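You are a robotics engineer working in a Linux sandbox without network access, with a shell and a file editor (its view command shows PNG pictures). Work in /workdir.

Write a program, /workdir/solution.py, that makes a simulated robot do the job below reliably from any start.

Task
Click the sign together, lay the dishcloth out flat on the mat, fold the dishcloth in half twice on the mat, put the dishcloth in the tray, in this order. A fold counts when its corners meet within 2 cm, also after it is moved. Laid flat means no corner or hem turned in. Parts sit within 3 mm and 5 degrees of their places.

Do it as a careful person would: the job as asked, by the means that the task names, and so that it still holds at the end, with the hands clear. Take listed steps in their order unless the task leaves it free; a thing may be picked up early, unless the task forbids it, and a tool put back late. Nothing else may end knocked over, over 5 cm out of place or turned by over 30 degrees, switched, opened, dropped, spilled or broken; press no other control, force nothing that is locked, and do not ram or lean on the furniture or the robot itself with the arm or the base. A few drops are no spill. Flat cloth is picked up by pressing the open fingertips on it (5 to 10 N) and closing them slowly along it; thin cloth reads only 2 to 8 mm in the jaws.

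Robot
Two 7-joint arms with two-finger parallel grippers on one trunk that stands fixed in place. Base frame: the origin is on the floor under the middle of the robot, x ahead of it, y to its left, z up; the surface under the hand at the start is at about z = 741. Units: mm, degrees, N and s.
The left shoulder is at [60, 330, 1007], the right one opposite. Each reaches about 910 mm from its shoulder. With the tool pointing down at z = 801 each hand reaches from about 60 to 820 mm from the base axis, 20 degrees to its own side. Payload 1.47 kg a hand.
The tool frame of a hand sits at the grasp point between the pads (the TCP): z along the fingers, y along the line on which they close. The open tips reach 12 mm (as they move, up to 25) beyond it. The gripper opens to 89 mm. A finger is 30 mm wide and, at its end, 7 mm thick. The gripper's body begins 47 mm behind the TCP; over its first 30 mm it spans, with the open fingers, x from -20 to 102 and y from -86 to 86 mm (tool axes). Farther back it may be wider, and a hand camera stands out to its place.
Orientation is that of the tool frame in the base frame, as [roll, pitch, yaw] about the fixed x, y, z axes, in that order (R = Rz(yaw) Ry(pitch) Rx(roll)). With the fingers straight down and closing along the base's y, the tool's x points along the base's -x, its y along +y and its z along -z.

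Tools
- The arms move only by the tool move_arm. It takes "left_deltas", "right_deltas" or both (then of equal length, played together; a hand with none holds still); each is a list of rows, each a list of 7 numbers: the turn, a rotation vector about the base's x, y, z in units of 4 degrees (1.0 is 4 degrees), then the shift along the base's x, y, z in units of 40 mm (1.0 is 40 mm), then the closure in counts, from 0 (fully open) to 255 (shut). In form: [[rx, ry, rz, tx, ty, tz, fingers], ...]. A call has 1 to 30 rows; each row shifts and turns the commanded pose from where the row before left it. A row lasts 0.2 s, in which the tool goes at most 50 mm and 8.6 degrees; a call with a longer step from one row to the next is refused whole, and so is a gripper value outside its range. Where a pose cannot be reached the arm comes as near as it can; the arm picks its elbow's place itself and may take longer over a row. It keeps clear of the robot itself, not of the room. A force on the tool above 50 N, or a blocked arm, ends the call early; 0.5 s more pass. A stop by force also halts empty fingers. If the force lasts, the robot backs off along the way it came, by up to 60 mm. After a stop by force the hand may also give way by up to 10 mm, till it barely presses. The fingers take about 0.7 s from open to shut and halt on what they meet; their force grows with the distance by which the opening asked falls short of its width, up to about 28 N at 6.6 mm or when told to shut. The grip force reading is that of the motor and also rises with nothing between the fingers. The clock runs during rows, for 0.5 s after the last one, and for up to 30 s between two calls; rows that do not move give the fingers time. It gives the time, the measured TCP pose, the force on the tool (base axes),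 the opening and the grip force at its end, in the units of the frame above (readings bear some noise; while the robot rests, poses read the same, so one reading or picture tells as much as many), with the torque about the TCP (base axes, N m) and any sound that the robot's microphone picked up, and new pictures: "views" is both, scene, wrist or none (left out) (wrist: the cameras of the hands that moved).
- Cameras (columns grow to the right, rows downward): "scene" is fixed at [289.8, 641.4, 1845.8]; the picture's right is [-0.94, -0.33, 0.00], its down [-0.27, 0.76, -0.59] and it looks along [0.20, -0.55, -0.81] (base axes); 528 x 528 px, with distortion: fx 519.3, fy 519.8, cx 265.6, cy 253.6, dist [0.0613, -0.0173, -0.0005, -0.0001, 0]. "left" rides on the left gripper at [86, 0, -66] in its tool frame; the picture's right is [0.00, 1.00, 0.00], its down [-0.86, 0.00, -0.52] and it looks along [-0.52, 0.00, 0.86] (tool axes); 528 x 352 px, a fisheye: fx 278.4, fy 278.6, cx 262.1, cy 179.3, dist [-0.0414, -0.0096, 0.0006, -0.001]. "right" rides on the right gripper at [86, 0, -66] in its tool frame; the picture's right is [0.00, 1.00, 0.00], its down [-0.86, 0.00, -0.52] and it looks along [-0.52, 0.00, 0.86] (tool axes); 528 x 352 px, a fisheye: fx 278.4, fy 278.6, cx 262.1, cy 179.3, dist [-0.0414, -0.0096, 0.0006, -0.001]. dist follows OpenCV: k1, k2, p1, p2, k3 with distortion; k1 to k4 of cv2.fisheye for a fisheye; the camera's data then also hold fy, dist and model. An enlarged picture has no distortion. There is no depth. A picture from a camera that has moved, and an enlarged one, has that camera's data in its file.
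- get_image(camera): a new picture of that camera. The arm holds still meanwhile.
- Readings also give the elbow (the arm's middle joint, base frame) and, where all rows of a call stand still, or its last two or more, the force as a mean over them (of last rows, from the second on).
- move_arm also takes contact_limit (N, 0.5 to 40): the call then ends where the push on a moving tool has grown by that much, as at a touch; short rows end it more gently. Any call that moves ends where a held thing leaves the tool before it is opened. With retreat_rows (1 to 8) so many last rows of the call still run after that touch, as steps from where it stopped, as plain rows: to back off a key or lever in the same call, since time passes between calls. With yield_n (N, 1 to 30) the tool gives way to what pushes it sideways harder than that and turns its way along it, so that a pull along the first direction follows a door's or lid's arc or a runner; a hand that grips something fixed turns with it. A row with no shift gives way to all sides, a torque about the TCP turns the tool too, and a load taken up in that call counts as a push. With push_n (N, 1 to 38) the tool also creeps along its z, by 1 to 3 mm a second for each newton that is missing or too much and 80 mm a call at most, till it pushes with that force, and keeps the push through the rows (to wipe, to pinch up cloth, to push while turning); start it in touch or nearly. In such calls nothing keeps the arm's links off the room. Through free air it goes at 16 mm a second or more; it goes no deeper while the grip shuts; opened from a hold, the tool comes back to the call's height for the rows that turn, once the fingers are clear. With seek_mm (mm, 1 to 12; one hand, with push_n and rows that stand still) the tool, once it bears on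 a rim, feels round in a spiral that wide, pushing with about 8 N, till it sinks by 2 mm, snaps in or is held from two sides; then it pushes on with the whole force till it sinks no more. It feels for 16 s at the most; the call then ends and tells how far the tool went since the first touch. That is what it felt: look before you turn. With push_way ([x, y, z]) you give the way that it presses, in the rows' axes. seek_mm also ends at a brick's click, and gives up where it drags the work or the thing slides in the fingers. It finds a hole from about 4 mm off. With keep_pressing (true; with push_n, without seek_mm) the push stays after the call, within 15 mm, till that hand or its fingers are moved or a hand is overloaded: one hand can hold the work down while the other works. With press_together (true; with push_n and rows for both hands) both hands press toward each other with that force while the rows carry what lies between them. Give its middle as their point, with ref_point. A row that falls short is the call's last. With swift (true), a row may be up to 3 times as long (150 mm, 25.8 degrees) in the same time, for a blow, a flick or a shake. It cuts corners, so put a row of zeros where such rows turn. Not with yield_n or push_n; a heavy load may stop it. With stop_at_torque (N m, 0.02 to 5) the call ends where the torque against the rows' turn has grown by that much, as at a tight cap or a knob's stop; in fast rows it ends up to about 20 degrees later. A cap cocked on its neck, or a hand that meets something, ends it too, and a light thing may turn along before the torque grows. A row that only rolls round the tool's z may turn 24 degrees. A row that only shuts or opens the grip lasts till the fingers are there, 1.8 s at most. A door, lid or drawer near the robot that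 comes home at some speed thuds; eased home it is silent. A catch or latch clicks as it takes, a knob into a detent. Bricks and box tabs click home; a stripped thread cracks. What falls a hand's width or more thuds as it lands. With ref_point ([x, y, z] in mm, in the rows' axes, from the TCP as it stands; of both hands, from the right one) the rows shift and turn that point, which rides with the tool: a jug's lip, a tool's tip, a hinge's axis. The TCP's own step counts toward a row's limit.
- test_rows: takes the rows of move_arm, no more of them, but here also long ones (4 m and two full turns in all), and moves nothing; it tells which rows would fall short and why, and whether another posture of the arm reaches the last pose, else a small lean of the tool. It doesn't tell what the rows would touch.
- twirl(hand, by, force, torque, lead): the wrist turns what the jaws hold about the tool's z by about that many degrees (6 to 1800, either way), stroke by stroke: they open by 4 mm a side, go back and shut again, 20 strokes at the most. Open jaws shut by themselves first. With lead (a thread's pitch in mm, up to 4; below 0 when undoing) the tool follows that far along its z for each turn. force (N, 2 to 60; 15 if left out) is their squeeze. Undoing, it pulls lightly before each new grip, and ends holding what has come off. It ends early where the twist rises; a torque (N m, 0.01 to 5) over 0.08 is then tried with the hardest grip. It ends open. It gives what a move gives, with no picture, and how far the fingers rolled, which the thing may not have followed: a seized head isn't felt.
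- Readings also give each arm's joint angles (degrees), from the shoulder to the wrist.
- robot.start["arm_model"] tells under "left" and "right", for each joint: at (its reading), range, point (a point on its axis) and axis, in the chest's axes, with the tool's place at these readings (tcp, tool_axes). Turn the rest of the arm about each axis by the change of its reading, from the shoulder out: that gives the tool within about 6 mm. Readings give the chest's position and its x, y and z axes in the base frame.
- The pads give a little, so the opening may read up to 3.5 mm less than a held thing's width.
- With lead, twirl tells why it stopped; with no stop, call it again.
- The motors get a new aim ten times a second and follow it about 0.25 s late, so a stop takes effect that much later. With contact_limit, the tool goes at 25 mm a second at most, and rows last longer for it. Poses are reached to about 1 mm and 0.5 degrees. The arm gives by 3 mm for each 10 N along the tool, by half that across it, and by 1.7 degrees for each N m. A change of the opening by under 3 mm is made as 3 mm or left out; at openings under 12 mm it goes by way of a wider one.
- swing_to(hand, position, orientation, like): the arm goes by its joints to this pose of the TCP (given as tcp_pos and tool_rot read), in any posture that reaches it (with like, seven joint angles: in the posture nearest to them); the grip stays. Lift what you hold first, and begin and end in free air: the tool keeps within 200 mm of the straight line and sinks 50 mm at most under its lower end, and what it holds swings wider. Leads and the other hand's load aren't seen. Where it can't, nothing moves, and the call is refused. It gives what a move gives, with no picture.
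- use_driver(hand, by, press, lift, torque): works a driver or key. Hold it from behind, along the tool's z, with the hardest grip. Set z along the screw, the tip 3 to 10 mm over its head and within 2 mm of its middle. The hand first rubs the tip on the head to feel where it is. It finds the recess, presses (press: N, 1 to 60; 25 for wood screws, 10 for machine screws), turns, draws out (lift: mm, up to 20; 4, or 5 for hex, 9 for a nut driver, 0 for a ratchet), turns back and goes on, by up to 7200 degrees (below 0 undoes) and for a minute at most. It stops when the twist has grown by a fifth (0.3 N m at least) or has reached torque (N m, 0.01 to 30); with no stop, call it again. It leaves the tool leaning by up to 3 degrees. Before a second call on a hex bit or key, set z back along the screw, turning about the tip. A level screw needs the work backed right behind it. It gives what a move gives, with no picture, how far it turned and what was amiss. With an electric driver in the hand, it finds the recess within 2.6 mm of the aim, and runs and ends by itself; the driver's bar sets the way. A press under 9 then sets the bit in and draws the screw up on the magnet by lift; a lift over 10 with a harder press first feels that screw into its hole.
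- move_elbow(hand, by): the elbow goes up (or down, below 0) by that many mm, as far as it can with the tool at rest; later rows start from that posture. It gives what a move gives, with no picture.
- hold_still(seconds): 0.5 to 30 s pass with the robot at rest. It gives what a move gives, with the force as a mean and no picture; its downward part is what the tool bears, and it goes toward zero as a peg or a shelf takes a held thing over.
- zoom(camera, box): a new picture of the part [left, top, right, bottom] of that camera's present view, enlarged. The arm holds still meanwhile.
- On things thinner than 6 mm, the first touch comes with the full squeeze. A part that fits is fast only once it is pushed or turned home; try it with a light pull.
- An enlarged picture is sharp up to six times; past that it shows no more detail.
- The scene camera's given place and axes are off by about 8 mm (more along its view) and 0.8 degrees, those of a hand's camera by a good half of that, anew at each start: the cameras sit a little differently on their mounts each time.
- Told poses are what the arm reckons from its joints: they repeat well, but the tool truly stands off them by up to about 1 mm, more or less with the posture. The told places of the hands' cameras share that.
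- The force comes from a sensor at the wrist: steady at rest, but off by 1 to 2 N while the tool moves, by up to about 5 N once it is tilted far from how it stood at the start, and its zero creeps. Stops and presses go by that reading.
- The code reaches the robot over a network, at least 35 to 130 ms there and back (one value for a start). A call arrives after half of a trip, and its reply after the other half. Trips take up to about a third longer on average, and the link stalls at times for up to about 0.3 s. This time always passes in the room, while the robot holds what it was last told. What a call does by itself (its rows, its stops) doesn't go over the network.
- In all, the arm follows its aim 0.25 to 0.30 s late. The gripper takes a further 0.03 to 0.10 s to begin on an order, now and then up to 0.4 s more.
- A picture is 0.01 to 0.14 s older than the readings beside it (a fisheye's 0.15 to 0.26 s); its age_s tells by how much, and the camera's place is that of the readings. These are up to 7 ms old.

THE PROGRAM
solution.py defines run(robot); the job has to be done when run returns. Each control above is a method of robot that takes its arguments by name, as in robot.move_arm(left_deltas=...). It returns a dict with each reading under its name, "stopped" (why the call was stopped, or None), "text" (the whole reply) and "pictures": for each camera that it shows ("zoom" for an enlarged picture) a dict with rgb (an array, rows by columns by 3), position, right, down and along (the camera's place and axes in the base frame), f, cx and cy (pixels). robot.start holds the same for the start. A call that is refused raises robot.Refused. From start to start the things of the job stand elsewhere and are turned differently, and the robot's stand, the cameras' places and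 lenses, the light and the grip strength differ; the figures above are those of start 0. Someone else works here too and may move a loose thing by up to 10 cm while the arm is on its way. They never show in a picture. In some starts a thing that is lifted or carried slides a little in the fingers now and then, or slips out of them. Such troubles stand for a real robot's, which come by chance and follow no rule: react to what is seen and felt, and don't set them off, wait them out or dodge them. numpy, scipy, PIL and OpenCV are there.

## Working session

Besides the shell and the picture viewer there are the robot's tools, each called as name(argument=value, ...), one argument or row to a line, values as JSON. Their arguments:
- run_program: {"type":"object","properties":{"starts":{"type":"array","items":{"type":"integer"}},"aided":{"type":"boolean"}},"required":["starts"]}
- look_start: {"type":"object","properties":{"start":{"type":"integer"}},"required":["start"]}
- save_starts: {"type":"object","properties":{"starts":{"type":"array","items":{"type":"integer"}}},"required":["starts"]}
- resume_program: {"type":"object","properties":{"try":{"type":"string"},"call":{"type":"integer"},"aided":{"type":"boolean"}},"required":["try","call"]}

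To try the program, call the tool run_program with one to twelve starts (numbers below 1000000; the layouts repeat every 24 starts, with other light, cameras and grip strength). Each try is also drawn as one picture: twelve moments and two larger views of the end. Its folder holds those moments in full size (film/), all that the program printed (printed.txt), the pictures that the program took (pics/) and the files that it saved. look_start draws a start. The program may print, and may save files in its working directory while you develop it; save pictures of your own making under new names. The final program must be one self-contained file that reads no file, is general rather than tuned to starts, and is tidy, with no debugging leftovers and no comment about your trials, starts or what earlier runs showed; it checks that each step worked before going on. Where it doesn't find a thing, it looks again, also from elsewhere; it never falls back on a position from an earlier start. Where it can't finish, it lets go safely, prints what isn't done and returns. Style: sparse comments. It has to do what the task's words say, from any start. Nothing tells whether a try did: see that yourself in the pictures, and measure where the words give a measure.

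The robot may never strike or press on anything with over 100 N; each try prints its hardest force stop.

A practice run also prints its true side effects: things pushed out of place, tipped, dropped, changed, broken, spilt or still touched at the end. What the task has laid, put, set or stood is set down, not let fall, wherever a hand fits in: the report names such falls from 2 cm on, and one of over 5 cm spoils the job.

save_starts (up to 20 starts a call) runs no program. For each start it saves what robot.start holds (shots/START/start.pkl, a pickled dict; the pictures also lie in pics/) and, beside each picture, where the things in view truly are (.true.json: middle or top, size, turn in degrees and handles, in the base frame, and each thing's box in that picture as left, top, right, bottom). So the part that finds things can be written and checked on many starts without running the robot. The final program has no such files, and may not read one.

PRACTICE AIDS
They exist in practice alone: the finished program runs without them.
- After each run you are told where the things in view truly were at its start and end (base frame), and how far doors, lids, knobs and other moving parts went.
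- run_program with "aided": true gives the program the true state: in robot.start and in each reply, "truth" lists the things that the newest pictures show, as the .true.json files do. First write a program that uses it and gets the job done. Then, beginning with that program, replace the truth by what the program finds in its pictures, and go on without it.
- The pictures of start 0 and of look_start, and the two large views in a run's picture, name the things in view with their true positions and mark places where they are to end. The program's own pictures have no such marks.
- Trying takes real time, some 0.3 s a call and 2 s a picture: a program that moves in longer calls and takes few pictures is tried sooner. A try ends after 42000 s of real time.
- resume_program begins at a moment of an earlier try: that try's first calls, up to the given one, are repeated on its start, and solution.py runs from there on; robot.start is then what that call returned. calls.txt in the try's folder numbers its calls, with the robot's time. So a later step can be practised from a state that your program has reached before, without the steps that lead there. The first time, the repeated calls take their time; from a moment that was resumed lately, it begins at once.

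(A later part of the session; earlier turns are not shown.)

```bash
cd /workdir; ls runs/196_start273; cat runs/196_start273/printed.txt | tail -40; cat runs/196_start273/log.txt | tail -60
```

```text
calls.txt
film
film.png
hunt219.pkl
hunt241.pkl
hunt266.pkl
hunt346.pkl
hunt367.pkl
hunt466.pkl
hunt487.pkl
hunt510.pkl
hunt587.pkl
hunt612.pkl
hunt640.pkl
hunt722.pkl
hunt746.pkl
hunt771.pkl
hunt861.pkl
hunt892.pkl
hunt920.pkl
huntstate219.pkl
huntstate241.pkl
huntstate266.pkl
huntstate346.pkl
huntstate367.pkl
huntstate466.pkl
huntstate487.pkl
huntstate510.pkl
huntstate587.pkl
huntstate612.pkl
huntstate640.pkl
huntstate722.pkl
huntstate746.pkl
huntstate771.pkl
huntstate861.pkl
huntstate892.pkl
huntstate920.pkl
log.txt
m000.jpg
m001.jpg
m002.jpg
m003.jpg
m004.jpg
m005.jpg
m006.jpg
m007.jpg
m008.jpg
m009.jpg
m010.jpg
m011.jpg
m012.jpg
m013.jpg
m014.jpg
m015.jpg
m016.jpg
m017.jpg
m018.jpg
m019.jpg
m020.jpg
m021.jpg
m022.jpg
m023.jpg
m024.jpg
m025.jpg
m026.jpg
m027.jpg
m028.jpg
m029.jpg
m030.jpg
m031.jpg
m032.jpg
m033.jpg
m034.jpg
m035.jpg
m036.jpg
m037.jpg
m038.jpg
m039.jpg
m040.jpg
m041.jpg
m042.jpg
m043.jpg
m044.jpg
m045.jpg
m046.jpg
m047.jpg
m048.jpg
m049.jpg
m050.jpg
m051.jpg
m052.jpg
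m053.jpg
m054.jpg
m055.jpg
m056.jpg
m057.jpg
m058.jpg
m059.jpg
m060.jpg
m061.jpg
m062.jpg
m063.jpg
m064.jpg
m065.jpg
m066.jpg
m067.jpg
m068.jpg
m069.jpg
m070.jpg
m071.jpg
m072.jpg
m073.jpg
m074.jpg
m075.jpg
m076.jpg
m077.jpg
m078.jpg
m079.jpg
m080.jpg
m081.jpg
m082.jpg
m083.jpg
m084.jpg
m085.jpg
m086.jpg
m087.jpg
m088.jpg
m089.jpg
m090.jpg
m091.jpg
m092.jpg
m093.jpg
m094.jpg
m095.jpg
m096.jpg
m097.jpg
m098.jpg
m099.jpg
m100.jpg
m1000.jpg
m1001.jpg
m1002.jpg
m1003.jpg
m1004.jpg
m1005.jpg
m1006.jpg
m1007.jpg
m1008.jpg
m1009.jpg
m101.jpg
m1010.jpg
m1011.jpg
m1012.jpg
m1013.jpg
m1014.jpg
m1015.jpg
m1016.jpg
m1017.jpg
m1018.jpg
m1019.jpg
m102.jpg
m1020.jpg
m1021.jpg
m1022.jpg
m1023.jpg
m1024.jpg
m1025.jpg
m1026.jpg
m1027.jpg
m1028.jpg
m1029.jpg
m103.jpg
m1030.jpg
m1031.jpg
m1032.jpg
m1033.jpg
m1034.jpg
m1035.jpg
m1036.jpg
m1037.jpg
m1038.jpg
m1039.jpg
m104.jpg
m1040.jpg
m1041.jpg
m1042.jpg
m1043.jpg
m1044.jpg
m1045.jpg
m1046.jpg
m1047.jpg
m1048.jpg
m1049.jpg
m105.jpg
m1050.jpg
m1051.jpg
m1052.jpg
m1053.jpg
m1054.jpg
m1055.jpg
m1056.jpg
m1057.jpg
m1058.jpg
m1059.jpg
m106.jpg
m1060.jpg
m1061.jpg
m1062.jpg
m1063.jpg
m1064.jpg
m1065.jpg
m1066.jpg
m1067.jpg
m1068.jpg
m1069.jpg
m107.jpg
m1070.jpg
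m1071.jpg
m1072.jpg
m1073.jpg
m1074.jpg
m1075.jpg
m1076.jpg
m1077.jpg
m1078.jpg
m1079.jpg
m108.jpg
m1080.jpg
m1081.jpg
m1082.jpg
m1083.jpg
m1084.jpg
m1085.jpg
m1086.jpg
m1087.jpg
m1088.jpg
m1089.jpg
m109.jpg
m1090.jpg
m1091.jpg
m1092.jpg
m1093.jpg
m1094.jpg
m1095.jpg
m1096.jpg
m1097.jpg
m1098.jpg
m1099.jpg
m110.jpg
m1100.jpg
m1101.jpg
m1102.jpg
m1103.jpg
m1104.jpg
m1105.jpg
m1106.jpg
m1107.jpg
m1108.jpg
m1109.jpg
m111.jpg
m1110.jpg
m1111.jpg
m1112.jpg
m1113.jpg
m1114.jpg
m1115.jpg
m1116.jpg
m1117.jpg
m1118.jpg
m1119.jpg
m112.jpg
m1120.jpg
m1121.jpg
m1122.jpg
m1123.jpg
m1124.jpg
m1125.jpg
m1126.jpg
m1127.jpg
m1128.jpg
m1129.jpg
m113.jpg
m1130.jpg
m1131.jpg
m1132.jpg
m1133.jpg
m1134.jpg
m1135.jpg
m1136.jpg
m1137.jpg
m1138.jpg
m1139.jpg
m114.jpg
m1140.jpg
m1141.jpg
m1142.jpg
m1143.jpg
m1144.jpg
m1145.jpg
m1146.jpg
m1147.jpg
m1148.jpg
m1149.jpg
m115.jpg
m1150.jpg
m1151.jpg
m1152.jpg
m1153.jpg
m1154.jpg
m1155.jpg
m1156.jpg
m1157.jpg
m1158.jpg
m1159.jpg
m116.jpg
m1160.jpg
m1161.jpg
m1162.jpg
m1163.jpg
m1164.jpg
m1165.jpg
m1166.jpg
m1167.jpg
m1168.jpg
m1169.jpg
m117.jpg
m1170.jpg
m1171.jpg
m1172.jpg
m1173.jpg
m1174.jpg
m1175.jpg
m1176.jpg
m1177.jpg
m1178.jpg
m1179.jpg
m118.jpg
m1180.jpg
m1181.jpg
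m1182.jpg
m1183.jpg
m1184.jpg
m1185.jpg
m1186.jpg
m1187.jpg
m1188.jpg
m1189.jpg
m119.jpg
m1190.jpg
m1191.jpg
m1192.jpg
m1193.jpg
m1194.jpg
m1195.jpg
m1196.jpg
m1197.jpg
m1198.jpg
m1199.jpg
m120.jpg
m1200.jpg
m1201.jpg
m1202.jpg
m1203.jpg
m1204.jpg
m1205.jpg
m1206.jpg
m1207.jpg
m1208.jpg
m1209.jpg
m121.jpg
m1210.jpg
m1211.jpg
m1212.jpg
m1213.jpg
m1214.jpg
m1215.jpg
m1216.jpg
m1217.jpg
m1218.jpg
m1219.jpg
m122.jpg
m1220.jpg
m1221.jpg
m1222.jpg
m1223.jpg
m1224.jpg
m1225.jpg
m1226.jpg
m1227.jpg
m1228.jpg
m1229.jpg
m123.jpg
m1230.jpg
m1231.jpg
m1232.jpg
m1233.jpg
m1234.jpg
m1235.jpg
m1236.jpg
m1237.jpg
m1238.jpg
m1239.jpg
m124.jpg
m1240.jpg
m1241.jpg
m1242.jpg
m1243.jpg
m1244.jpg
m1245.jpg
m1246.jpg
m1247.jpg
m1248.jpg
m1249.jpg
m125.jpg
m1250.jpg
m1251.jpg
m1252.jpg
m1253.jpg
m1254.jpg
m1255.jpg
m1256.jpg
m1257.jpg
m1258.jpg
m1259.jpg
m126.jpg
m1260.jpg
m1261.jpg
m1262.jpg
m1263.jpg
m1264.jpg
m1265.jpg
m1266.jpg
m1267.jpg
m1268.jpg
m1269.jpg
m127.jpg
m1270.jpg
m1271.jpg
m1272.jpg
m1273.jpg
m1274.jpg
m1275.jpg
m1276.jpg
m1277.jpg
m1278.jpg
m1279.jpg
m128.jpg
m1280.jpg
m1281.jpg
m1282.jpg
m1283.jpg
m1284.jpg
m1285.jpg
m1286.jpg
m1287.jpg
m1288.jpg
m1289.jpg
m129.jpg
m1290.jpg
m1291.jpg
m1292.jpg
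m1293.jpg
m1294.jpg
m1295.jpg
m1296.jpg
m1297.jpg
m1298.jpg
m1299.jpg
m130.jpg
m1300.jpg
m1301.jpg
m1302.jpg
m1303.jpg
m1304.jpg
m1305.jpg
m1306.jpg
m1307.jpg
m1308.jpg
m1309.jpg
m131.jpg
m1310.jpg
m1311.jpg
m1312.jpg
m1313.jpg
m1314.jpg
m1315.jpg
m1316.jpg
m1317.jpg
m1318.jpg
m1319.jpg
m132.jpg
m1320.jpg
m1321.jpg
m1322.jpg
m1323.jpg
m1324.jpg
m1325.jpg
m1326.jpg
m1327.jpg
m1328.jpg
m1329.jpg
m133.jpg
m1330.jpg
m1331.jpg
m1332.jpg
m1333.jpg
m1334.jpg
m1335.jpg
m1336.jpg
m1337.jpg
m1338.jpg
m1339.jpg
m134.jpg
m1340.jpg
m1341.jpg
m1342.jpg
m1343.jpg
m1344.jpg
m1345.jpg
m1346.jpg
m1347.jpg
m1348.jpg
m1349.jpg
m135.jpg
m1350.jpg
m1351.jpg
m1352.jpg
m1353.jpg
m1354.jpg
m1355.jpg
m1356.jpg
m1357.jpg
m1358.jpg
m1359.jpg
m136.jpg
m1360.jpg
m1361.jpg
m1362.jpg
m1363.jpg
m1364.jpg
m1365.jpg
m1366.jpg
m1367.jpg
m1368.jpg
m1369.jpg
m137.jpg
m1370.jpg
m1371.jpg
m1372.jpg
m1373.jpg
m1374.jpg
m1375.jpg
m1376.jpg
m1377.jpg
m1378.jpg
m1379.jpg
m138.jpg
m1380.jpg
m1381.jpg
m1382.jpg
m1383.jpg
m1384.jpg
m1385.jpg
m1386.jpg
m1387.jpg
m1388.jpg
m1389.jpg
m139.jpg
m1390.jpg
m1391.jpg
m1392.jpg
m1393.jpg
m1394.jpg
m1395.jpg
m1396.jpg
m1397.jpg
m1398.jpg
m1399.jpg
m140.jpg
m1400.jpg
m1401.jpg
m1402.jpg
m1403.jpg
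m1404.jpg
m1405.jpg
m1406.jpg
m1407.jpg
m1408.jpg
m1409.jpg
m141.jpg
m1410.jpg
m1411.jpg
m1412.jpg
m1413.jpg
m1414.jpg
m1415.jpg
m1416.jpg
m1417.jpg
m1418.jpg
m1419.jpg
m142.jpg
m1420.jpg
m1421.jpg
m1422.jpg
m1423.jpg
m1424.jpg
m1425.jpg
m1426.jpg
m1427.jpg
m1428.jpg
m1429.jpg
m143.jpg
m1430.jpg
m1431.jpg
m1432.jpg
m1433.jpg
m1434.jpg
m1435.jpg
m1436.jpg
m1437.jpg
m1438.jpg
m1439.jpg
m144.jpg
m1440.jpg
m1441.jpg
m1442.jpg
m1443.jpg
m1444.jpg
m1445.jpg
m1446.jpg
m1447.jpg
m1448.jpg
m1449.jpg
m145.jpg
m1450.jpg
m1451.jpg
m1452.jpg
m1453.jpg
m1454.jpg
m1455.jpg
m1456.jpg
m1457.jpg
m1458.jpg
m1459.jpg
m146.jpg
m1460.jpg
m1461.jpg
m1462.jpg
m1463.jpg
m1464.jpg
m1465.jpg
m1466.jpg
m1467.jpg
m1468.jpg
m1469.jpg
m147.jpg
m1470.jpg
m1471.jpg
m1472.jpg
m1473.jpg
m1474.jpg
m1475.jpg
m1476.jpg
m1477.jpg
m1478.jpg
m1479.jpg
m148.jpg
m1480.jpg
m1481.jpg
m1482.jpg
m1483.jpg
m1484.jpg
m1485.jpg
m1486.jpg
m1487.jpg
m1488.jpg
m1489.jpg
m149.jpg
m1490.jpg
m1491.jpg
m1492.jpg
m1493.jpg
m1494.jpg
m1495.jpg
m1496.jpg
m1497.jpg
m1498.jpg
m1499.jpg
m150.jpg
m1500.jpg
m1501.jpg
m1502.jpg
m1503.jpg
m1504.jpg
m1505.jpg
m1506.jpg
m1507.jpg
m1508.jpg
m1509.jpg
m151.jpg
m1510.jpg
m1511.jpg
m1512.jpg
m1513.jpg
m1514.jpg
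m1515.jpg
m1516.jpg
m1517.jpg
m1518.jpg
m1519.jpg
m152.jpg
m1520.jpg
m1521.jpg
m1522.jpg
m1523.jpg
m1524.jpg
m1525.jpg
m1526.jpg
m1527.jpg
m1528.jpg
m1529.jpg
m153.jpg
m1530.jpg
m154.jpg
m155.jpg
m156.jpg
m157.jpg
m158.jpg
m159.jpg
m160.jpg
m161.jpg
m162.jpg
m163.jpg
m164.jpg
m165.jpg
m166.jpg
m167.jpg
m168.jpg
m169.jpg
m170.jpg
m171.jpg
m172.jpg
m173.jpg
m174.jpg
m175.jpg
m176.jpg
m177.jpg
m178.jpg
m179.jpg
m180.jpg
m181.jpg
m182.jpg
m183.jpg
m184.jpg
m185.jpg
m186.jpg
m187.jpg
m188.jpg
m189.jpg
m190.jpg
m191.jpg
m192.jpg
m193.jpg
m194.jpg
m195.jpg
m196.jpg
m197.jpg
m198.jpg
m199.jpg
m200.jpg
m201.jpg
m202.jpg
m203.jpg
m204.jpg
m205.jpg
m206.jpg
m207.jpg
m208.jpg
m209.jpg
m210.jpg
m211.jpg
m212.jpg
m213.jpg
m214.jpg
m215.jpg
m216.jpg
m217.jpg
m218.jpg
m219.jpg
m220.jpg
m221.jpg
m222.jpg
m223.jpg
m224.jpg
m225.jpg
m226.jpg
m227.jpg
m228.jpg
m229.jpg
m230.jpg
m231.jpg
m232.jpg
m233.jpg
m234.jpg
m235.jpg
m236.jpg
m237.jpg
m238.jpg
m239.jpg
m240.jpg
m241.jpg
m242.jpg
m243.jpg
m244.jpg
m245.jpg
m246.jpg
m247.jpg
m248.jpg
m249.jpg
m250.jpg
m251.jpg
m252.jpg
m253.jpg
m254.jpg
m255.jpg
m256.jpg
m257.jpg
m258.jpg
m259.jpg
m260.jpg
m261.jpg
m262.jpg
m263.jpg
m264.jpg
m265.jpg
m266.jpg
m267.jpg
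m268.jpg
m269.jpg
m270.jpg
m271.jpg
m272.jpg
m273.jpg
m274.jpg
m275.jpg
m276.jpg
m277.jpg
m278.jpg
m279.jpg
m280.jpg
m281.jpg
m282.jpg
m283.jpg
m284.jpg
m285.jpg
m286.jpg
m287.jpg
m288.jpg
m289.jpg
m290.jpg
m291.jpg
m292.jpg
m293.jpg
m294.jpg
m295.jpg
m296.jpg
m297.jpg
m298.jpg
m299.jpg
m300.jpg
m301.jpg
m302.jpg
m303.jpg
m304.jpg
m305.jpg
m306.jpg
m307.jpg
m308.jpg
m309.jpg
m310.jpg
m311.jpg
m312.jpg
m313.jpg
m314.jpg
m315.jpg
m316.jpg
m317.jpg
m318.jpg
m319.jpg
m320.jpg
m321.jpg
m322.jpg
m323.jpg
m324.jpg
m325.jpg
m326.jpg
m327.jpg
m328.jpg
m329.jpg
m330.jpg
m331.jpg
m332.jpg
m333.jpg
m334.jpg
m335.jpg
m336.jpg
m337.jpg
m338.jpg
m339.jpg
m340.jpg
m341.jpg
m342.jpg
m343.jpg
m344.jpg
m345.jpg
m346.jpg
m347.jpg
m348.jpg
m349.jpg
m350.jpg
m351.jpg
m352.jpg
m353.jpg
m354.jpg
m355.jpg
m356.jpg
m357.jpg
m358.jpg
m359.jpg
m360.jpg
m361.jpg
m362.jpg
m363.jpg
m364.jpg
m365.jpg
m366.jpg
m367.jpg
m368.jpg
m369.jpg
m370.jpg
m371.jpg
m372.jpg
m373.jpg
m374.jpg
m375.jpg
m376.jpg
m377.jpg
m378.jpg
m379.jpg
m380.jpg
m381.jpg
m382.jpg
m383.jpg
m384.jpg
m385.jpg
m386.jpg
m387.jpg
m388.jpg
m389.jpg
m390.jpg
m391.jpg
m392.jpg
m393.jpg
m394.jpg
m395.jpg
m396.jpg
m397.jpg
m398.jpg
m399.jpg
m400.jpg
m401.jpg
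m402.jpg
m403.jpg
m404.jpg
m405.jpg
m406.jpg
m407.jpg
m408.jpg
m409.jpg
m410.jpg
m411.jpg
m412.jpg
m413.jpg
m414.jpg
m415.jpg
m416.jpg
m417.jpg
m418.jpg
m419.jpg
m420.jpg
m421.jpg
m422.jpg
m423.jpg
m424.jpg
m425.jpg
m426.jpg
m427.jpg
m428.jpg
m429.jpg
m430.jpg
m431.jpg
m432.jpg
m433.jpg
m434.jpg
m435.jpg
m436.jpg
m437.jpg
m438.jpg
m439.jpg
m440.jpg
m441.jpg
m442.jpg
m443.jpg
m444.jpg
m445.jpg
m446.jpg
m447.jpg
m448.jpg
m449.jpg
m450.jpg
m451.jpg
m452.jpg
m453.jpg
m454.jpg
m455.jpg
m456.jpg
m457.jpg
m458.jpg
m459.jpg
m460.jpg
m461.jpg
m462.jpg
m463.jpg
m464.jpg
m465.jpg
m466.jpg
m467.jpg
m468.jpg
m469.jpg
m470.jpg
m471.jpg
m472.jpg
m473.jpg
m474.jpg
m475.jpg
m476.jpg
m477.jpg
m478.jpg
m479.jpg
m480.jpg
m481.jpg
m482.jpg
m483.jpg
m484.jpg
m485.jpg
m486.jpg
m487.jpg
m488.jpg
m489.jpg
m490.jpg
m491.jpg
m492.jpg
m493.jpg
m494.jpg
m495.jpg
m496.jpg
m497.jpg
m498.jpg
m499.jpg
m500.jpg
m501.jpg
m502.jpg
m503.jpg
m504.jpg
m505.jpg
m506.jpg
m507.jpg
m508.jpg
m509.jpg
m510.jpg
m511.jpg
m512.jpg
m513.jpg
m514.jpg
m515.jpg
m516.jpg
m517.jpg
m518.jpg
m519.jpg
m520.jpg
m521.jpg
m522.jpg
m523.jpg
m524.jpg
m525.jpg
m526.jpg
m527.jpg
m528.jpg
m529.jpg
m530.jpg
m531.jpg
m532.jpg
m533.jpg
m534.jpg
m535.jpg
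m536.jpg
m537.jpg
m538.jpg
m539.jpg
m540.jpg
m541.jpg
m542.jpg
m543.jpg
m544.jpg
m545.jpg
m546.jpg
m547.jpg
m548.jpg
m549.jpg
m550.jpg
m551.jpg
m552.jpg
m553.jpg
m554.jpg
m555.jpg
m556.jpg
m557.jpg
m558.jpg
m559.jpg
m560.jpg
m561.jpg
m562.jpg
m563.jpg
m564.jpg
m565.jpg
m566.jpg
m567.jpg
m568.jpg
m569.jpg
m570.jpg
m571.jpg
m572.jpg
m573.jpg
m574.jpg
m575.jpg
m576.jpg
m577.jpg
m578.jpg
m579.jpg
m580.jpg
m581.jpg
m582.jpg
m583.jpg
m584.jpg
m585.jpg
m586.jpg
m587.jpg
m588.jpg
m589.jpg
m590.jpg
m591.jpg
m592.jpg
m593.jpg
m594.jpg
m595.jpg
m596.jpg
m597.jpg
m598.jpg
m599.jpg
m600.jpg
m601.jpg
m602.jpg
m603.jpg
m604.jpg
m605.jpg
m606.jpg
m607.jpg
m608.jpg
m609.jpg
m610.jpg
m611.jpg
m612.jpg
m613.jpg
m614.jpg
m615.jpg
m616.jpg
m617.jpg
m618.jpg
m619.jpg
m620.jpg
m621.jpg
m622.jpg
m623.jpg
m624.jpg
m625.jpg
m626.jpg
m627.jpg
m628.jpg
m629.jpg
m630.jpg
m631.jpg
m632.jpg
m633.jpg
m634.jpg
m635.jpg
m636.jpg
m637.jpg
m638.jpg
m639.jpg
m640.jpg
m641.jpg
m642.jpg
m643.jpg
m644.jpg
m645.jpg
m646.jpg
m647.jpg
m648.jpg
m649.jpg
m650.jpg
m651.jpg
m652.jpg
m653.jpg
m654.jpg
m655.jpg
m656.jpg
m657.jpg
m658.jpg
m659.jpg
m660.jpg
m661.jpg
m662.jpg
m663.jpg
m664.jpg
m665.jpg
m666.jpg
m667.jpg
m668.jpg
m669.jpg
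m670.jpg
m671.jpg
m672.jpg
m673.jpg
m674.jpg
m675.jpg
m676.jpg
m677.jpg
m678.jpg
m679.jpg
m680.jpg
m681.jpg
m682.jpg
m683.jpg
m684.jpg
m685.jpg
m686.jpg
m687.jpg
m688.jpg
m689.jpg
m690.jpg
m691.jpg
m692.jpg
m693.jpg
m694.jpg
m695.jpg
m696.jpg
m697.jpg
m698.jpg
m699.jpg
m700.jpg
m701.jpg
m702.jpg
m703.jpg
m704.jpg
m705.jpg
m706.jpg
m707.jpg
m708.jpg
m709.jpg
m710.jpg
m711.jpg
m712.jpg
m713.jpg
m714.jpg
m715.jpg
m716.jpg
m717.jpg
m718.jpg
m719.jpg
m720.jpg
m721.jpg
m722.jpg
m723.jpg
m724.jpg
m725.jpg
m726.jpg
m727.jpg
m728.jpg
m729.jpg
m730.jpg
m731.jpg
m732.jpg
m733.jpg
m734.jpg
m735.jpg
m736.jpg
m737.jpg
m738.jpg
m739.jpg
m740.jpg
m741.jpg
m742.jpg
m743.jpg
m744.jpg
m745.jpg
m746.jpg
m747.jpg
m748.jpg
m749.jpg
m750.jpg
m751.jpg
m752.jpg
m753.jpg
m754.jpg
m755.jpg
m756.jpg
m757.jpg
m758.jpg
m759.jpg
m760.jpg
m761.jpg
m762.jpg
m763.jpg
m764.jpg
m765.jpg
m766.jpg
m767.jpg
m768.jpg
m769.jpg
m770.jpg
m771.jpg
m772.jpg
m773.jpg
m774.jpg
m775.jpg
m776.jpg
m777.jpg
m778.jpg
m779.jpg
m780.jpg
m781.jpg
m782.jpg
m783.jpg
m784.jpg
m785.jpg
m786.jpg
m787.jpg
m788.jpg
m789.jpg
m790.jpg
m791.jpg
m792.jpg
m793.jpg
m794.jpg
m795.jpg
m796.jpg
m797.jpg
m798.jpg
m799.jpg
m800.jpg
m801.jpg
m802.jpg
m803.jpg
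m804.jpg
m805.jpg
m806.jpg
m807.jpg
m808.jpg
m809.jpg
m810.jpg
m811.jpg
m812.jpg
m813.jpg
m814.jpg
m815.jpg
m816.jpg
m817.jpg
m818.jpg
m819.jpg
m820.jpg
m821.jpg
m822.jpg
m823.jpg
m824.jpg
m825.jpg
m826.jpg
m827.jpg
m828.jpg
m829.jpg
m830.jpg
m831.jpg
m832.jpg
m833.jpg
m834.jpg
m835.jpg
m836.jpg
m837.jpg
m838.jpg
m839.jpg
m840.jpg
m841.jpg
m842.jpg
m843.jpg
m844.jpg
m845.jpg
m846.jpg
m847.jpg
m848.jpg
m849.jpg
m850.jpg
m851.jpg
m852.jpg
m853.jpg
m854.jpg
m855.jpg
m856.jpg
m857.jpg
m858.jpg
m859.jpg
m860.jpg
m861.jpg
m862.jpg
m863.jpg
m864.jpg
m865.jpg
m866.jpg
m867.jpg
m868.jpg
m869.jpg
m870.jpg
m871.jpg
m872.jpg
m873.jpg
m874.jpg
m875.jpg
m876.jpg
m877.jpg
m878.jpg
m879.jpg
m880.jpg
m881.jpg
m882.jpg
m883.jpg
m884.jpg
m885.jpg
m886.jpg
m887.jpg
m888.jpg
m889.jpg
m890.jpg
m891.jpg
m892.jpg
m893.jpg
m894.jpg
m895.jpg
m896.jpg
m897.jpg
m898.jpg
m899.jpg
m900.jpg
m901.jpg
m902.jpg
m903.jpg
m904.jpg
m905.jpg
m906.jpg
m907.jpg
m908.jpg
m909.jpg
m910.jpg
m911.jpg
m912.jpg
m913.jpg
m914.jpg
m915.jpg
m916.jpg
m917.jpg
m918.jpg
m919.jpg
m920.jpg
m921.jpg
m922.jpg
m923.jpg
m924.jpg
m925.jpg
m926.jpg
m927.jpg
m928.jpg
m929.jpg
m930.jpg
m931.jpg
m932.jpg
m933.jpg
m934.jpg
m935.jpg
m936.jpg
m937.jpg
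m938.jpg
m939.jpg
m940.jpg
m941.jpg
m942.jpg
m943.jpg
m944.jpg
m945.jpg
m946.jpg
m947.jpg
m948.jpg
m949.jpg
m950.jpg
m951.jpg
m952.jpg
m953.jpg
m954.jpg
m955.jpg
m956.jpg
m957.jpg
m958.jpg
m959.jpg
m960.jpg
m961.jpg
m962.jpg
m963.jpg
m964.jpg
m965.jpg
m966.jpg
m967.jpg
m968.jpg
m969.jpg
m970.jpg
m971.jpg
m972.jpg
m973.jpg
m974.jpg
m975.jpg
m976.jpg
m977.jpg
m978.jpg
m979.jpg
m980.jpg
m981.jpg
m982.jpg
m983.jpg
m984.jpg
m985.jpg
m986.jpg
m987.jpg
m988.jpg
m989.jpg
m990.jpg
m991.jpg
m992.jpg
m993.jpg
m994.jpg
m995.jpg
m996.jpg
m997.jpg
m998.jpg
m999.jpg
pics
printed.txt
solution.py
Trying again: the right arm was stopped: stopped (right hand): the held thing left the tool; the commanded pose is now the measured one.
Trying again: the post slipped out of the fingers.
Trying again: swing_to was refused: it found no way there; nothing moved.
Trying again: the post has been moved.
Stopped: the post was not found.
Not done: clicking the sign together; laying the cloth out; folding the cloth; putting the cloth in the tray.
#831  rec m1339 post False [] [ 302. -364.  749.]
#835  rec m1339 post False [] [ 302. -364.  749.]
#835   hull post 0.31 [653,-53,767] [[-81,-41,42],[-39,-16,-90],[44,-90,-3]]
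#835   hull post 0.28 [759,-189,781] [[51,22,-83],[81,19,55],[28,-95,-8]]
#835   hull post 0.26 [302,-123,746] [[-97,0,25],[-24,13,-96],[-3,-99,-12]]
#835   hull post 0.13 [755,-112,773] [[38,44,81],[-92,29,27],[-12,-85,52]]
#892   hull post 0.32 [297,-124,747] [[-100,-6,7],[-8,1,-100],[5,-100,-2]]
#892   hull post 0.28 [300,-169,746] [[-47,2,88],[88,3,47],[-2,100,-3]]
#892   hull post 0.28 [299,-153,747] [[-88,2,47],[-47,8,-88],[-6,-100,-6]]
#892   meas m1339 post sup 0.25 [ 298.2 -141.7  746.7] d [0. 0. 0.] [0. 0. 0.]
#892   meas m1343 post sup 0.28 [ 297.7 -132.7  746.8] d [0. 0. 0.] [0. 0. 0.]
#892   meas m1347 post sup 0.38 [ 297.3 -125.6  737.7] d [ 0.2 -1.9 -9.2] [-7.5 24.  -4.3]
#892   meas m1351 post sup 0.26 [ 296.7 -114.7  747.1] d [0. 0. 0.] [0. 0. 0.]
#892   meas m1355 post sup 0.32 [ 296.2 -106.8  747.2] d [0. 0. 0.] [0. 0. 0.]
#892   meas m1359 post sup 0.31 [ 296.7 -115.7  747.1] d [0. 0. 0.] [0. 0. 0.]
#892   meas m1363 post sup 0.32 [ 297.2 -124.7  746.9] d [0. 0. 0.] [0. 0. 0.]
#892   meas m1367 post sup 0.28 [ 297.7 -133.7  746.8] d [0. 0. 0.] [0. 0. 0.]
#892   meas m1371 post sup 0.27 [ 299.5 -151.7  746. ] d [0. 0. 0.] [0. 0. 0.]
#892   meas m1375 post sup 0.21 [ 299.7 -160.7  746.2] d [0. 0. 0.] [0. 0. 0.]
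#892   meas m1379 post sup 0.19 [ 299.8 -169.7  746.5] d [0. 0. 0.] [0. 0. 0.]
#892   meas m1383 post sup 0.24 [ 300.  -178.7  746.8] d [0. 0. 0.] [0. 0. 0.]
#892   meas m1387 post sup 0.25 [ 300.1 -186.7  747. ] d [0. 0. 0.] [0. 0. 0.]
#892   meas m1391 post sup 0.21 [ 300.  -177.7  746.7] d [0. 0. 0.] [0. 0. 0.]
#892   meas m1395 post sup 0.20 [ 299.8 -168.7  746.5] d [0. 0. 0.] [0. 0. 0.]
#892   meas m1399 post sup 0.28 [ 299.7 -159.7  746.2] d [0. 0. 0.] [0. 0. 0.]
#892   meas m1403 post sup 0.22 [ 298.5 -170.8  746. ] d [0. 0. 0.] [0. 0. 0.]
#892   meas m1407 post sup 0.24 [ 299.  -161.8  746.5] d [0. 0. 0.] [0. 0. 0.]
#892   meas m1411 post sup 0.24 [ 299.5 -152.9  747. ] d [0. 0. 0.] [0. 0. 0.]
#892   meas m1415 post sup 0.24 [ 300.  -143.9  747.6] d [0. 0. 0.] [0. 0. 0.]
#892   meas m1419 post sup 0.23 [ 300.5 -135.9  748.1] d [0. 0. 0.] [0. 0. 0.]
#892   meas m1423 post sup 0.19 [ 300.  -144.9  747.5] d [0. 0. 0.] [0. 0. 0.]
#892   meas m1427 post sup 0.24 [ 299.4 -153.9  747. ] d [0. 0. 0.] [0. 0. 0.]
#892   meas m1431 post sup 0.20 [ 298.9 -162.8  746.4] d [0. 0. 0.] [0. 0. 0.]
#920   hull post 0.25 [669,-57,776] [[3,59,-80],[100,-7,-1],[-6,-80,-59]]
#920   hull post 0.22 [675,-53,762] [[-85,16,51],[-45,28,-85],[-27,-95,-16]]
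#920   hull post 0.16 [670,-51,771] [[-11,14,-98],[99,-6,-12],[-7,-99,-13]]
#920   meas m1435 post sup 0.28 [668.4 -70.9 765.2] d [0. 0. 0.] [0. 0. 0.]
#920   meas m1439 post sup 0.26 [669.  -63.7 770.5] d [0. 0. 0.] [0. 0. 0.]
#920   meas m1443 post sup 0.26 [669.5 -56.5 775.9] d [0. 0. 0.] [0. 0. 0.]
#920   meas m1447 post sup 0.24 [670.  -49.3 781.2] d [0. 0. 0.] [0. 0. 0.]
#920   meas m1451 post sup 0.34 [670.5 -42.8 786. ] d [0. 0. 0.] [0. 0. 0.]
#920   meas m1455 post sup 0.31 [670.  -50.1 780.6] d [0. 0. 0.] [0. 0. 0.]
#920   meas m1459 post sup 0.29 [669.4 -57.3 775.3] d [0. 0. 0.] [0. 0. 0.]
#920   meas m1463 post sup 0.30 [668.9 -64.5 769.9] d [0. 0. 0.] [0. 0. 0.]
#920   meas m1467 post sup 0.27 [670.5 -69.8 759.6] d [0. 0. 0.] [0. 0. 0.]
#920   meas m1471 post sup 0.27 [673.  -61.3 761.1] d [0. 0. 0.] [0. 0. 0.]
#920   meas m1475 post sup 0.28 [675.5 -52.8 762.6] d [0. 0. 0.] [0. 0. 0.]
#920   meas m1479 post sup 0.25 [677.9 -44.2 764. ] d [0. 0. 0.] [0. 0. 0.]
#920   meas m1483 post sup 0.30 [680.1 -36.6 765.4] d [0. 0. 0.] [0. 0. 0.]
#920   meas m1487 post sup 0.63 [684.9 -33.9 748.6] d [  7.2  11.3 -15.3] [-3.7  3.8 18.7]
#920   meas m1491 post sup 0.27 [675.2 -53.7 762.4] d [0. 0. 0.] [0. 0. 0.]
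#920   meas m1495 post sup 0.27 [672.7 -62.2 760.9] d [0. 0. 0.] [0. 0. 0.]
#920   meas m1499 post sup 0.29 [668.4 -68.7 768.6] d [0. 0. 0.] [0. 0. 0.]
#920   meas m1503 post sup 0.25 [669.1 -59.8 769.8] d [0. 0. 0.] [0. 0. 0.]
#920   meas m1507 post sup 0.26 [669.7 -50.9 771. ] d [0. 0. 0.] [0. 0. 0.]
#920   meas m1511 post sup 0.26 [670.4 -42.  772.2] d [0. 0. 0.] [0. 0. 0.]
#920   meas m1515 post sup 0.34 [671.  -34.1 773.2] d [0. 0. 0.] [0. 0. 0.]
#920   meas m1519 post sup 0.36 [670.1 -47.3 775.8] d [-0.2 -4.3  3.7] [-5.3 -4.6  5.6]
#920   meas m1523 post sup 0.31 [669.7 -51.9 770.8] d [0. 0. 0.] [0. 0. 0.]
#920   meas m1527 post sup 0.31 [669.  -60.8 769.6] d [0. 0. 0.] [0. 0. 0.]
```

View /workdir/runs/196_start273/film.png

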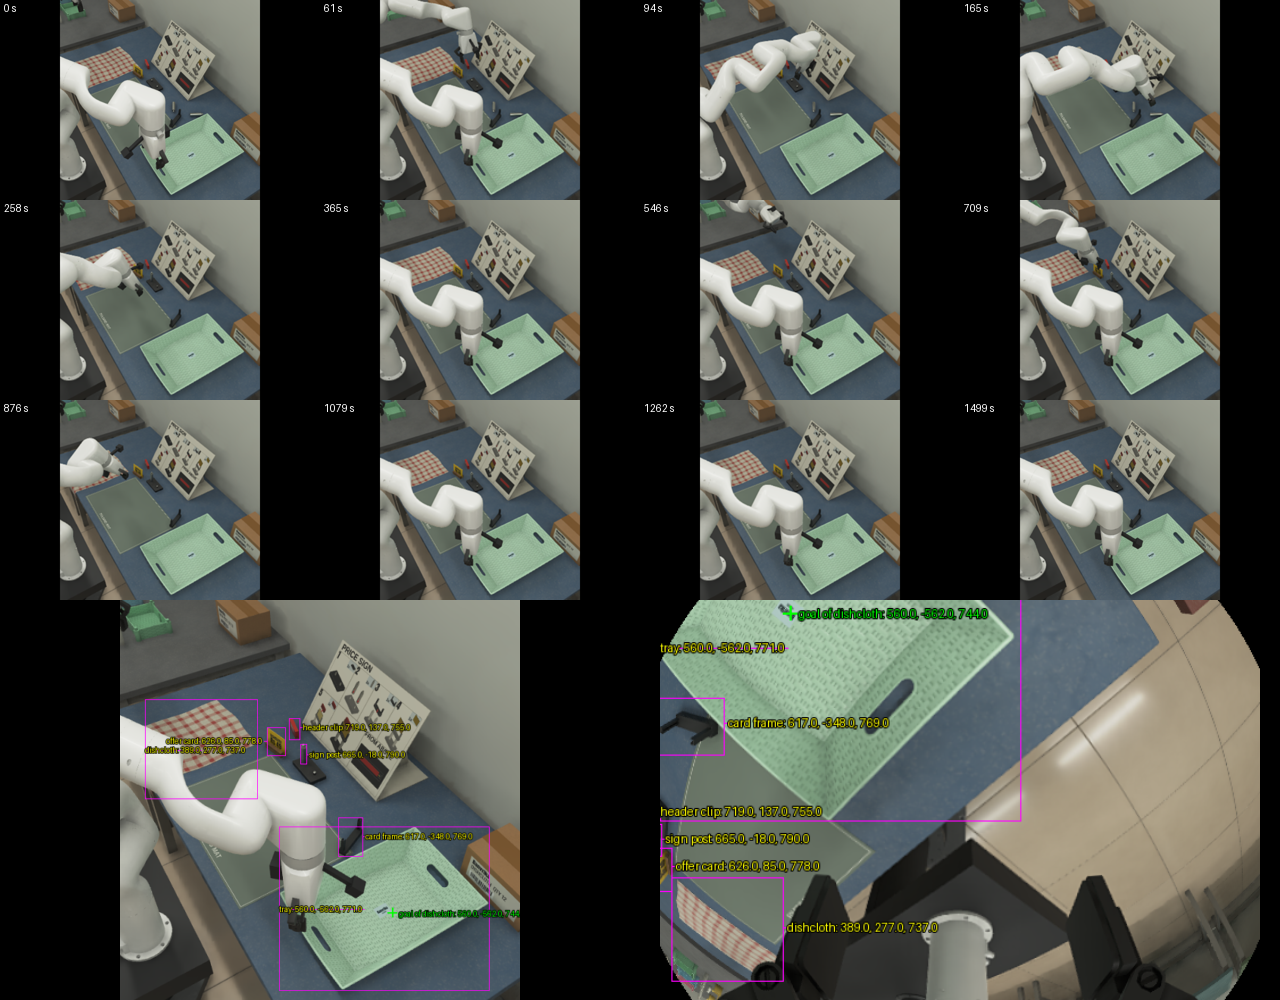

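```bash
cd /workdir; grep -v -E "meas|hull|rec m" runs/196_start273/log.txt | head -90 | cut -c1-220; ls runs/196_start273/pics | wc -l
```

```text
#23 tray sure 0.70 [ 556. -560.  740.] -1.0
#27 near cloth foot 200.0 False
#53 CAL left 0.13 [ 5.56  0.46 -1.64  0.21 -0.09  0.11  2.8   2.82 -0.48  0.31  0.   -0.04 -0.    0.   -0.05 -0.03 -0.  ]
#82 CAL right 0.11 [ 3.33 -0.49  3.07 -0.02 -0.34  0.1  -0.94 -1.35 -0.08 -0.46 -0.    0.01 -0.02  0.05  0.02  0.04  0.  ]
#82 tray sure 0.77 [ 558. -558.  740.] -1.0
#89 near cloth card 56.0 False
#93 near cloth clip 48.0 False
#98 near cloth frame 200.0 False
#102 near cloth post 200.0 False
#106 near cloth post 126.0 False
#106 PLAN post right True
#116 FAILED swing_to was refused: it found no way there; nothing moved < call _logged swing go click_in
#131 post 0 0 left [ 0.06 -0.6  -0.49] [ 0.8  0.1 -0.1]
#132       [-0.2 -0.1 -0.3] [0.7 0.  5.4]  
#133       [-0.   0.  -0.4] [0.4 0.2 8.9]  
#134       [ 0.3  0.3 -0.4] [-0.6 -0.1 13.2]  
#135       [ 0.4  0.2 -0.5] [ 0.5  0.4 17.6]  
#136       [ 0.7  0.1 -1.5] [ 0.8 -0.4 20. ]  snap
#148 check post 0.96 -1.0
#148 PLAN post right False
#162 FAILED the post slipped out of the fingers < lose still_held mount build_sign do_sign
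#241 route [ -51.   40.  -17.  160. -123.  -62.  -24.] [ -21.   31.    6.  117.   32.   90. -158.] [-45. -18.   0. 128.   0.  70.  -1.] -8.772707823535757 37.00265437332902
#241 FAILED no clear way for the right arm < route go circle examine hunt
#276 cover [[-183,564,0],[-172,282,0],[230,293,0],[219,574,0]]
#276 cover m0.94 a0.96 yaw 2 at [32,426] warp 6 err 6 w [282,282]
#396 FAILED swing_to was refused: it found no way there; nothing moved < call _logged swing swing go
#397 FAILED swing_to was refused: it found no way there; nothing moved < call _logged swing swing swing
#398 FAILED swing_to was refused: it found no way there; nothing moved < call _logged swing swing swing
#399 FAILED swing_to was refused: it found no way there; nothing moved < call _logged swing swing swing
#510 HUNTED post 0.74 [798,-17,914] [[-84,-17,-52],[-54,40,74],[8,90,-42]]
#510 PLAN post left False
#517 FAILED the post has been moved < look_again pick fetch mount build_sign
538
```

```bash
cd /workdir; sed -n 130,225p runs/196_start273/calls.txt | cut -c1-170; wc -l src/*.py
```

```text
130 201.7 s move_arm
131 204.1 s move_arm
132 205.1 s move_arm
133 206.2 s move_arm
134 207.2 s move_arm
135 208.2 s move_arm
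136 209.2 s move_arm
137 210.7 s move_arm
138 211.7 s move_arm
139 213.5 s move_arm
140 215.7 s swing_to
141 217.7 s swing_to
142 218.9 s move_arm
143 220.8 s swing_to
144 223.8 s swing_to
145 225.9 s swing_to
146 227.0 s swing_to
147 228.3 s hold_still
148 228.4 s zoom
149 231.4 s move_arm
150 232.7 s swing_to
151 234.7 s swing_to
152 236.6 s swing_to
153 238.0 s swing_to
154 239.3 s hold_still
155 239.4 s zoom
156 240.6 s move_arm
157 242.6 s move_arm
158 244.4 s move_arm
159 246.1 s move_arm
160 247.2 s move_arm
161 249.2 s swing_to
162 251.2 s swing_to
163 253.2 s move_arm
164 254.5 s move_arm
165 256.2 s swing_to
166 257.5 s hold_still
167 257.6 s get_image
168 260.6 s swing_to
169 261.9 s hold_still
170 262.0 s get_image
171 266.9 s swing_to
172 268.2 s hold_still
173 268.3 s get_image
174 271.4 s swing_to
175 273.7 s swing_to
176 275.0 s hold_still
177 275.1 s get_image
178 277.0 s swing_to
179 278.3 s hold_still
180 278.4 s get_image
181 280.3 s swing_to
182 281.6 s hold_still
183 281.7 s get_image
184 284.3 s swing_to
185 286.7 s swing_to
186 288.3 s swing_to
187 289.6 s hold_still
188 289.7 s get_image
189 292.3 s swing_to
190 293.7 s hold_still
191 293.7 s get_image
192 296.0 s swing_to
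193 297.3 s hold_still
194 297.4 s get_image
195 305.5 s swing_to
196 307.1 s swing_to
197 309.5 s swing_to
198 310.8 s hold_still
199 310.9 s get_image
200 310.9 s zoom
201 312.0 s swing_to
202 316.1 s swing_to
203 317.1 s swing_to
204 318.4 s hold_still
205 318.5 s get_image
206 318.6 s zoom
207 319.8 s swing_to
208 322.7 s swing_to
209 325.0 s swing_to
210 326.1 s swing_to
211 329.1 s swing_to
212 331.3 s swing_to
213 332.7 s hold_still
214 332.7 s get_image
215 332.8 s zoom
216 335.0 s swing_to
217 336.3 s hold_still
218 336.4 s get_image
219 336.4 s zoom
220 344.8 s swing_to
221 346.6 s swing_to
222 348.5 s swing_to
223 350.3 s swing_to
224 351.6 s hold_still
225 351.7 s get_image
   433 src/a_core.py
    93 src/b_view.py
   126 src/c_fit.py
   262 src/d_parts.py
   154 src/dbg.py
   486 src/e_chart.py
   160 src/f_plan.py
   484 src/g_sign.py
   300 src/h_cloth.py
   238 src/i_fold.py
    98 src/j_main.py
  2834 total
```

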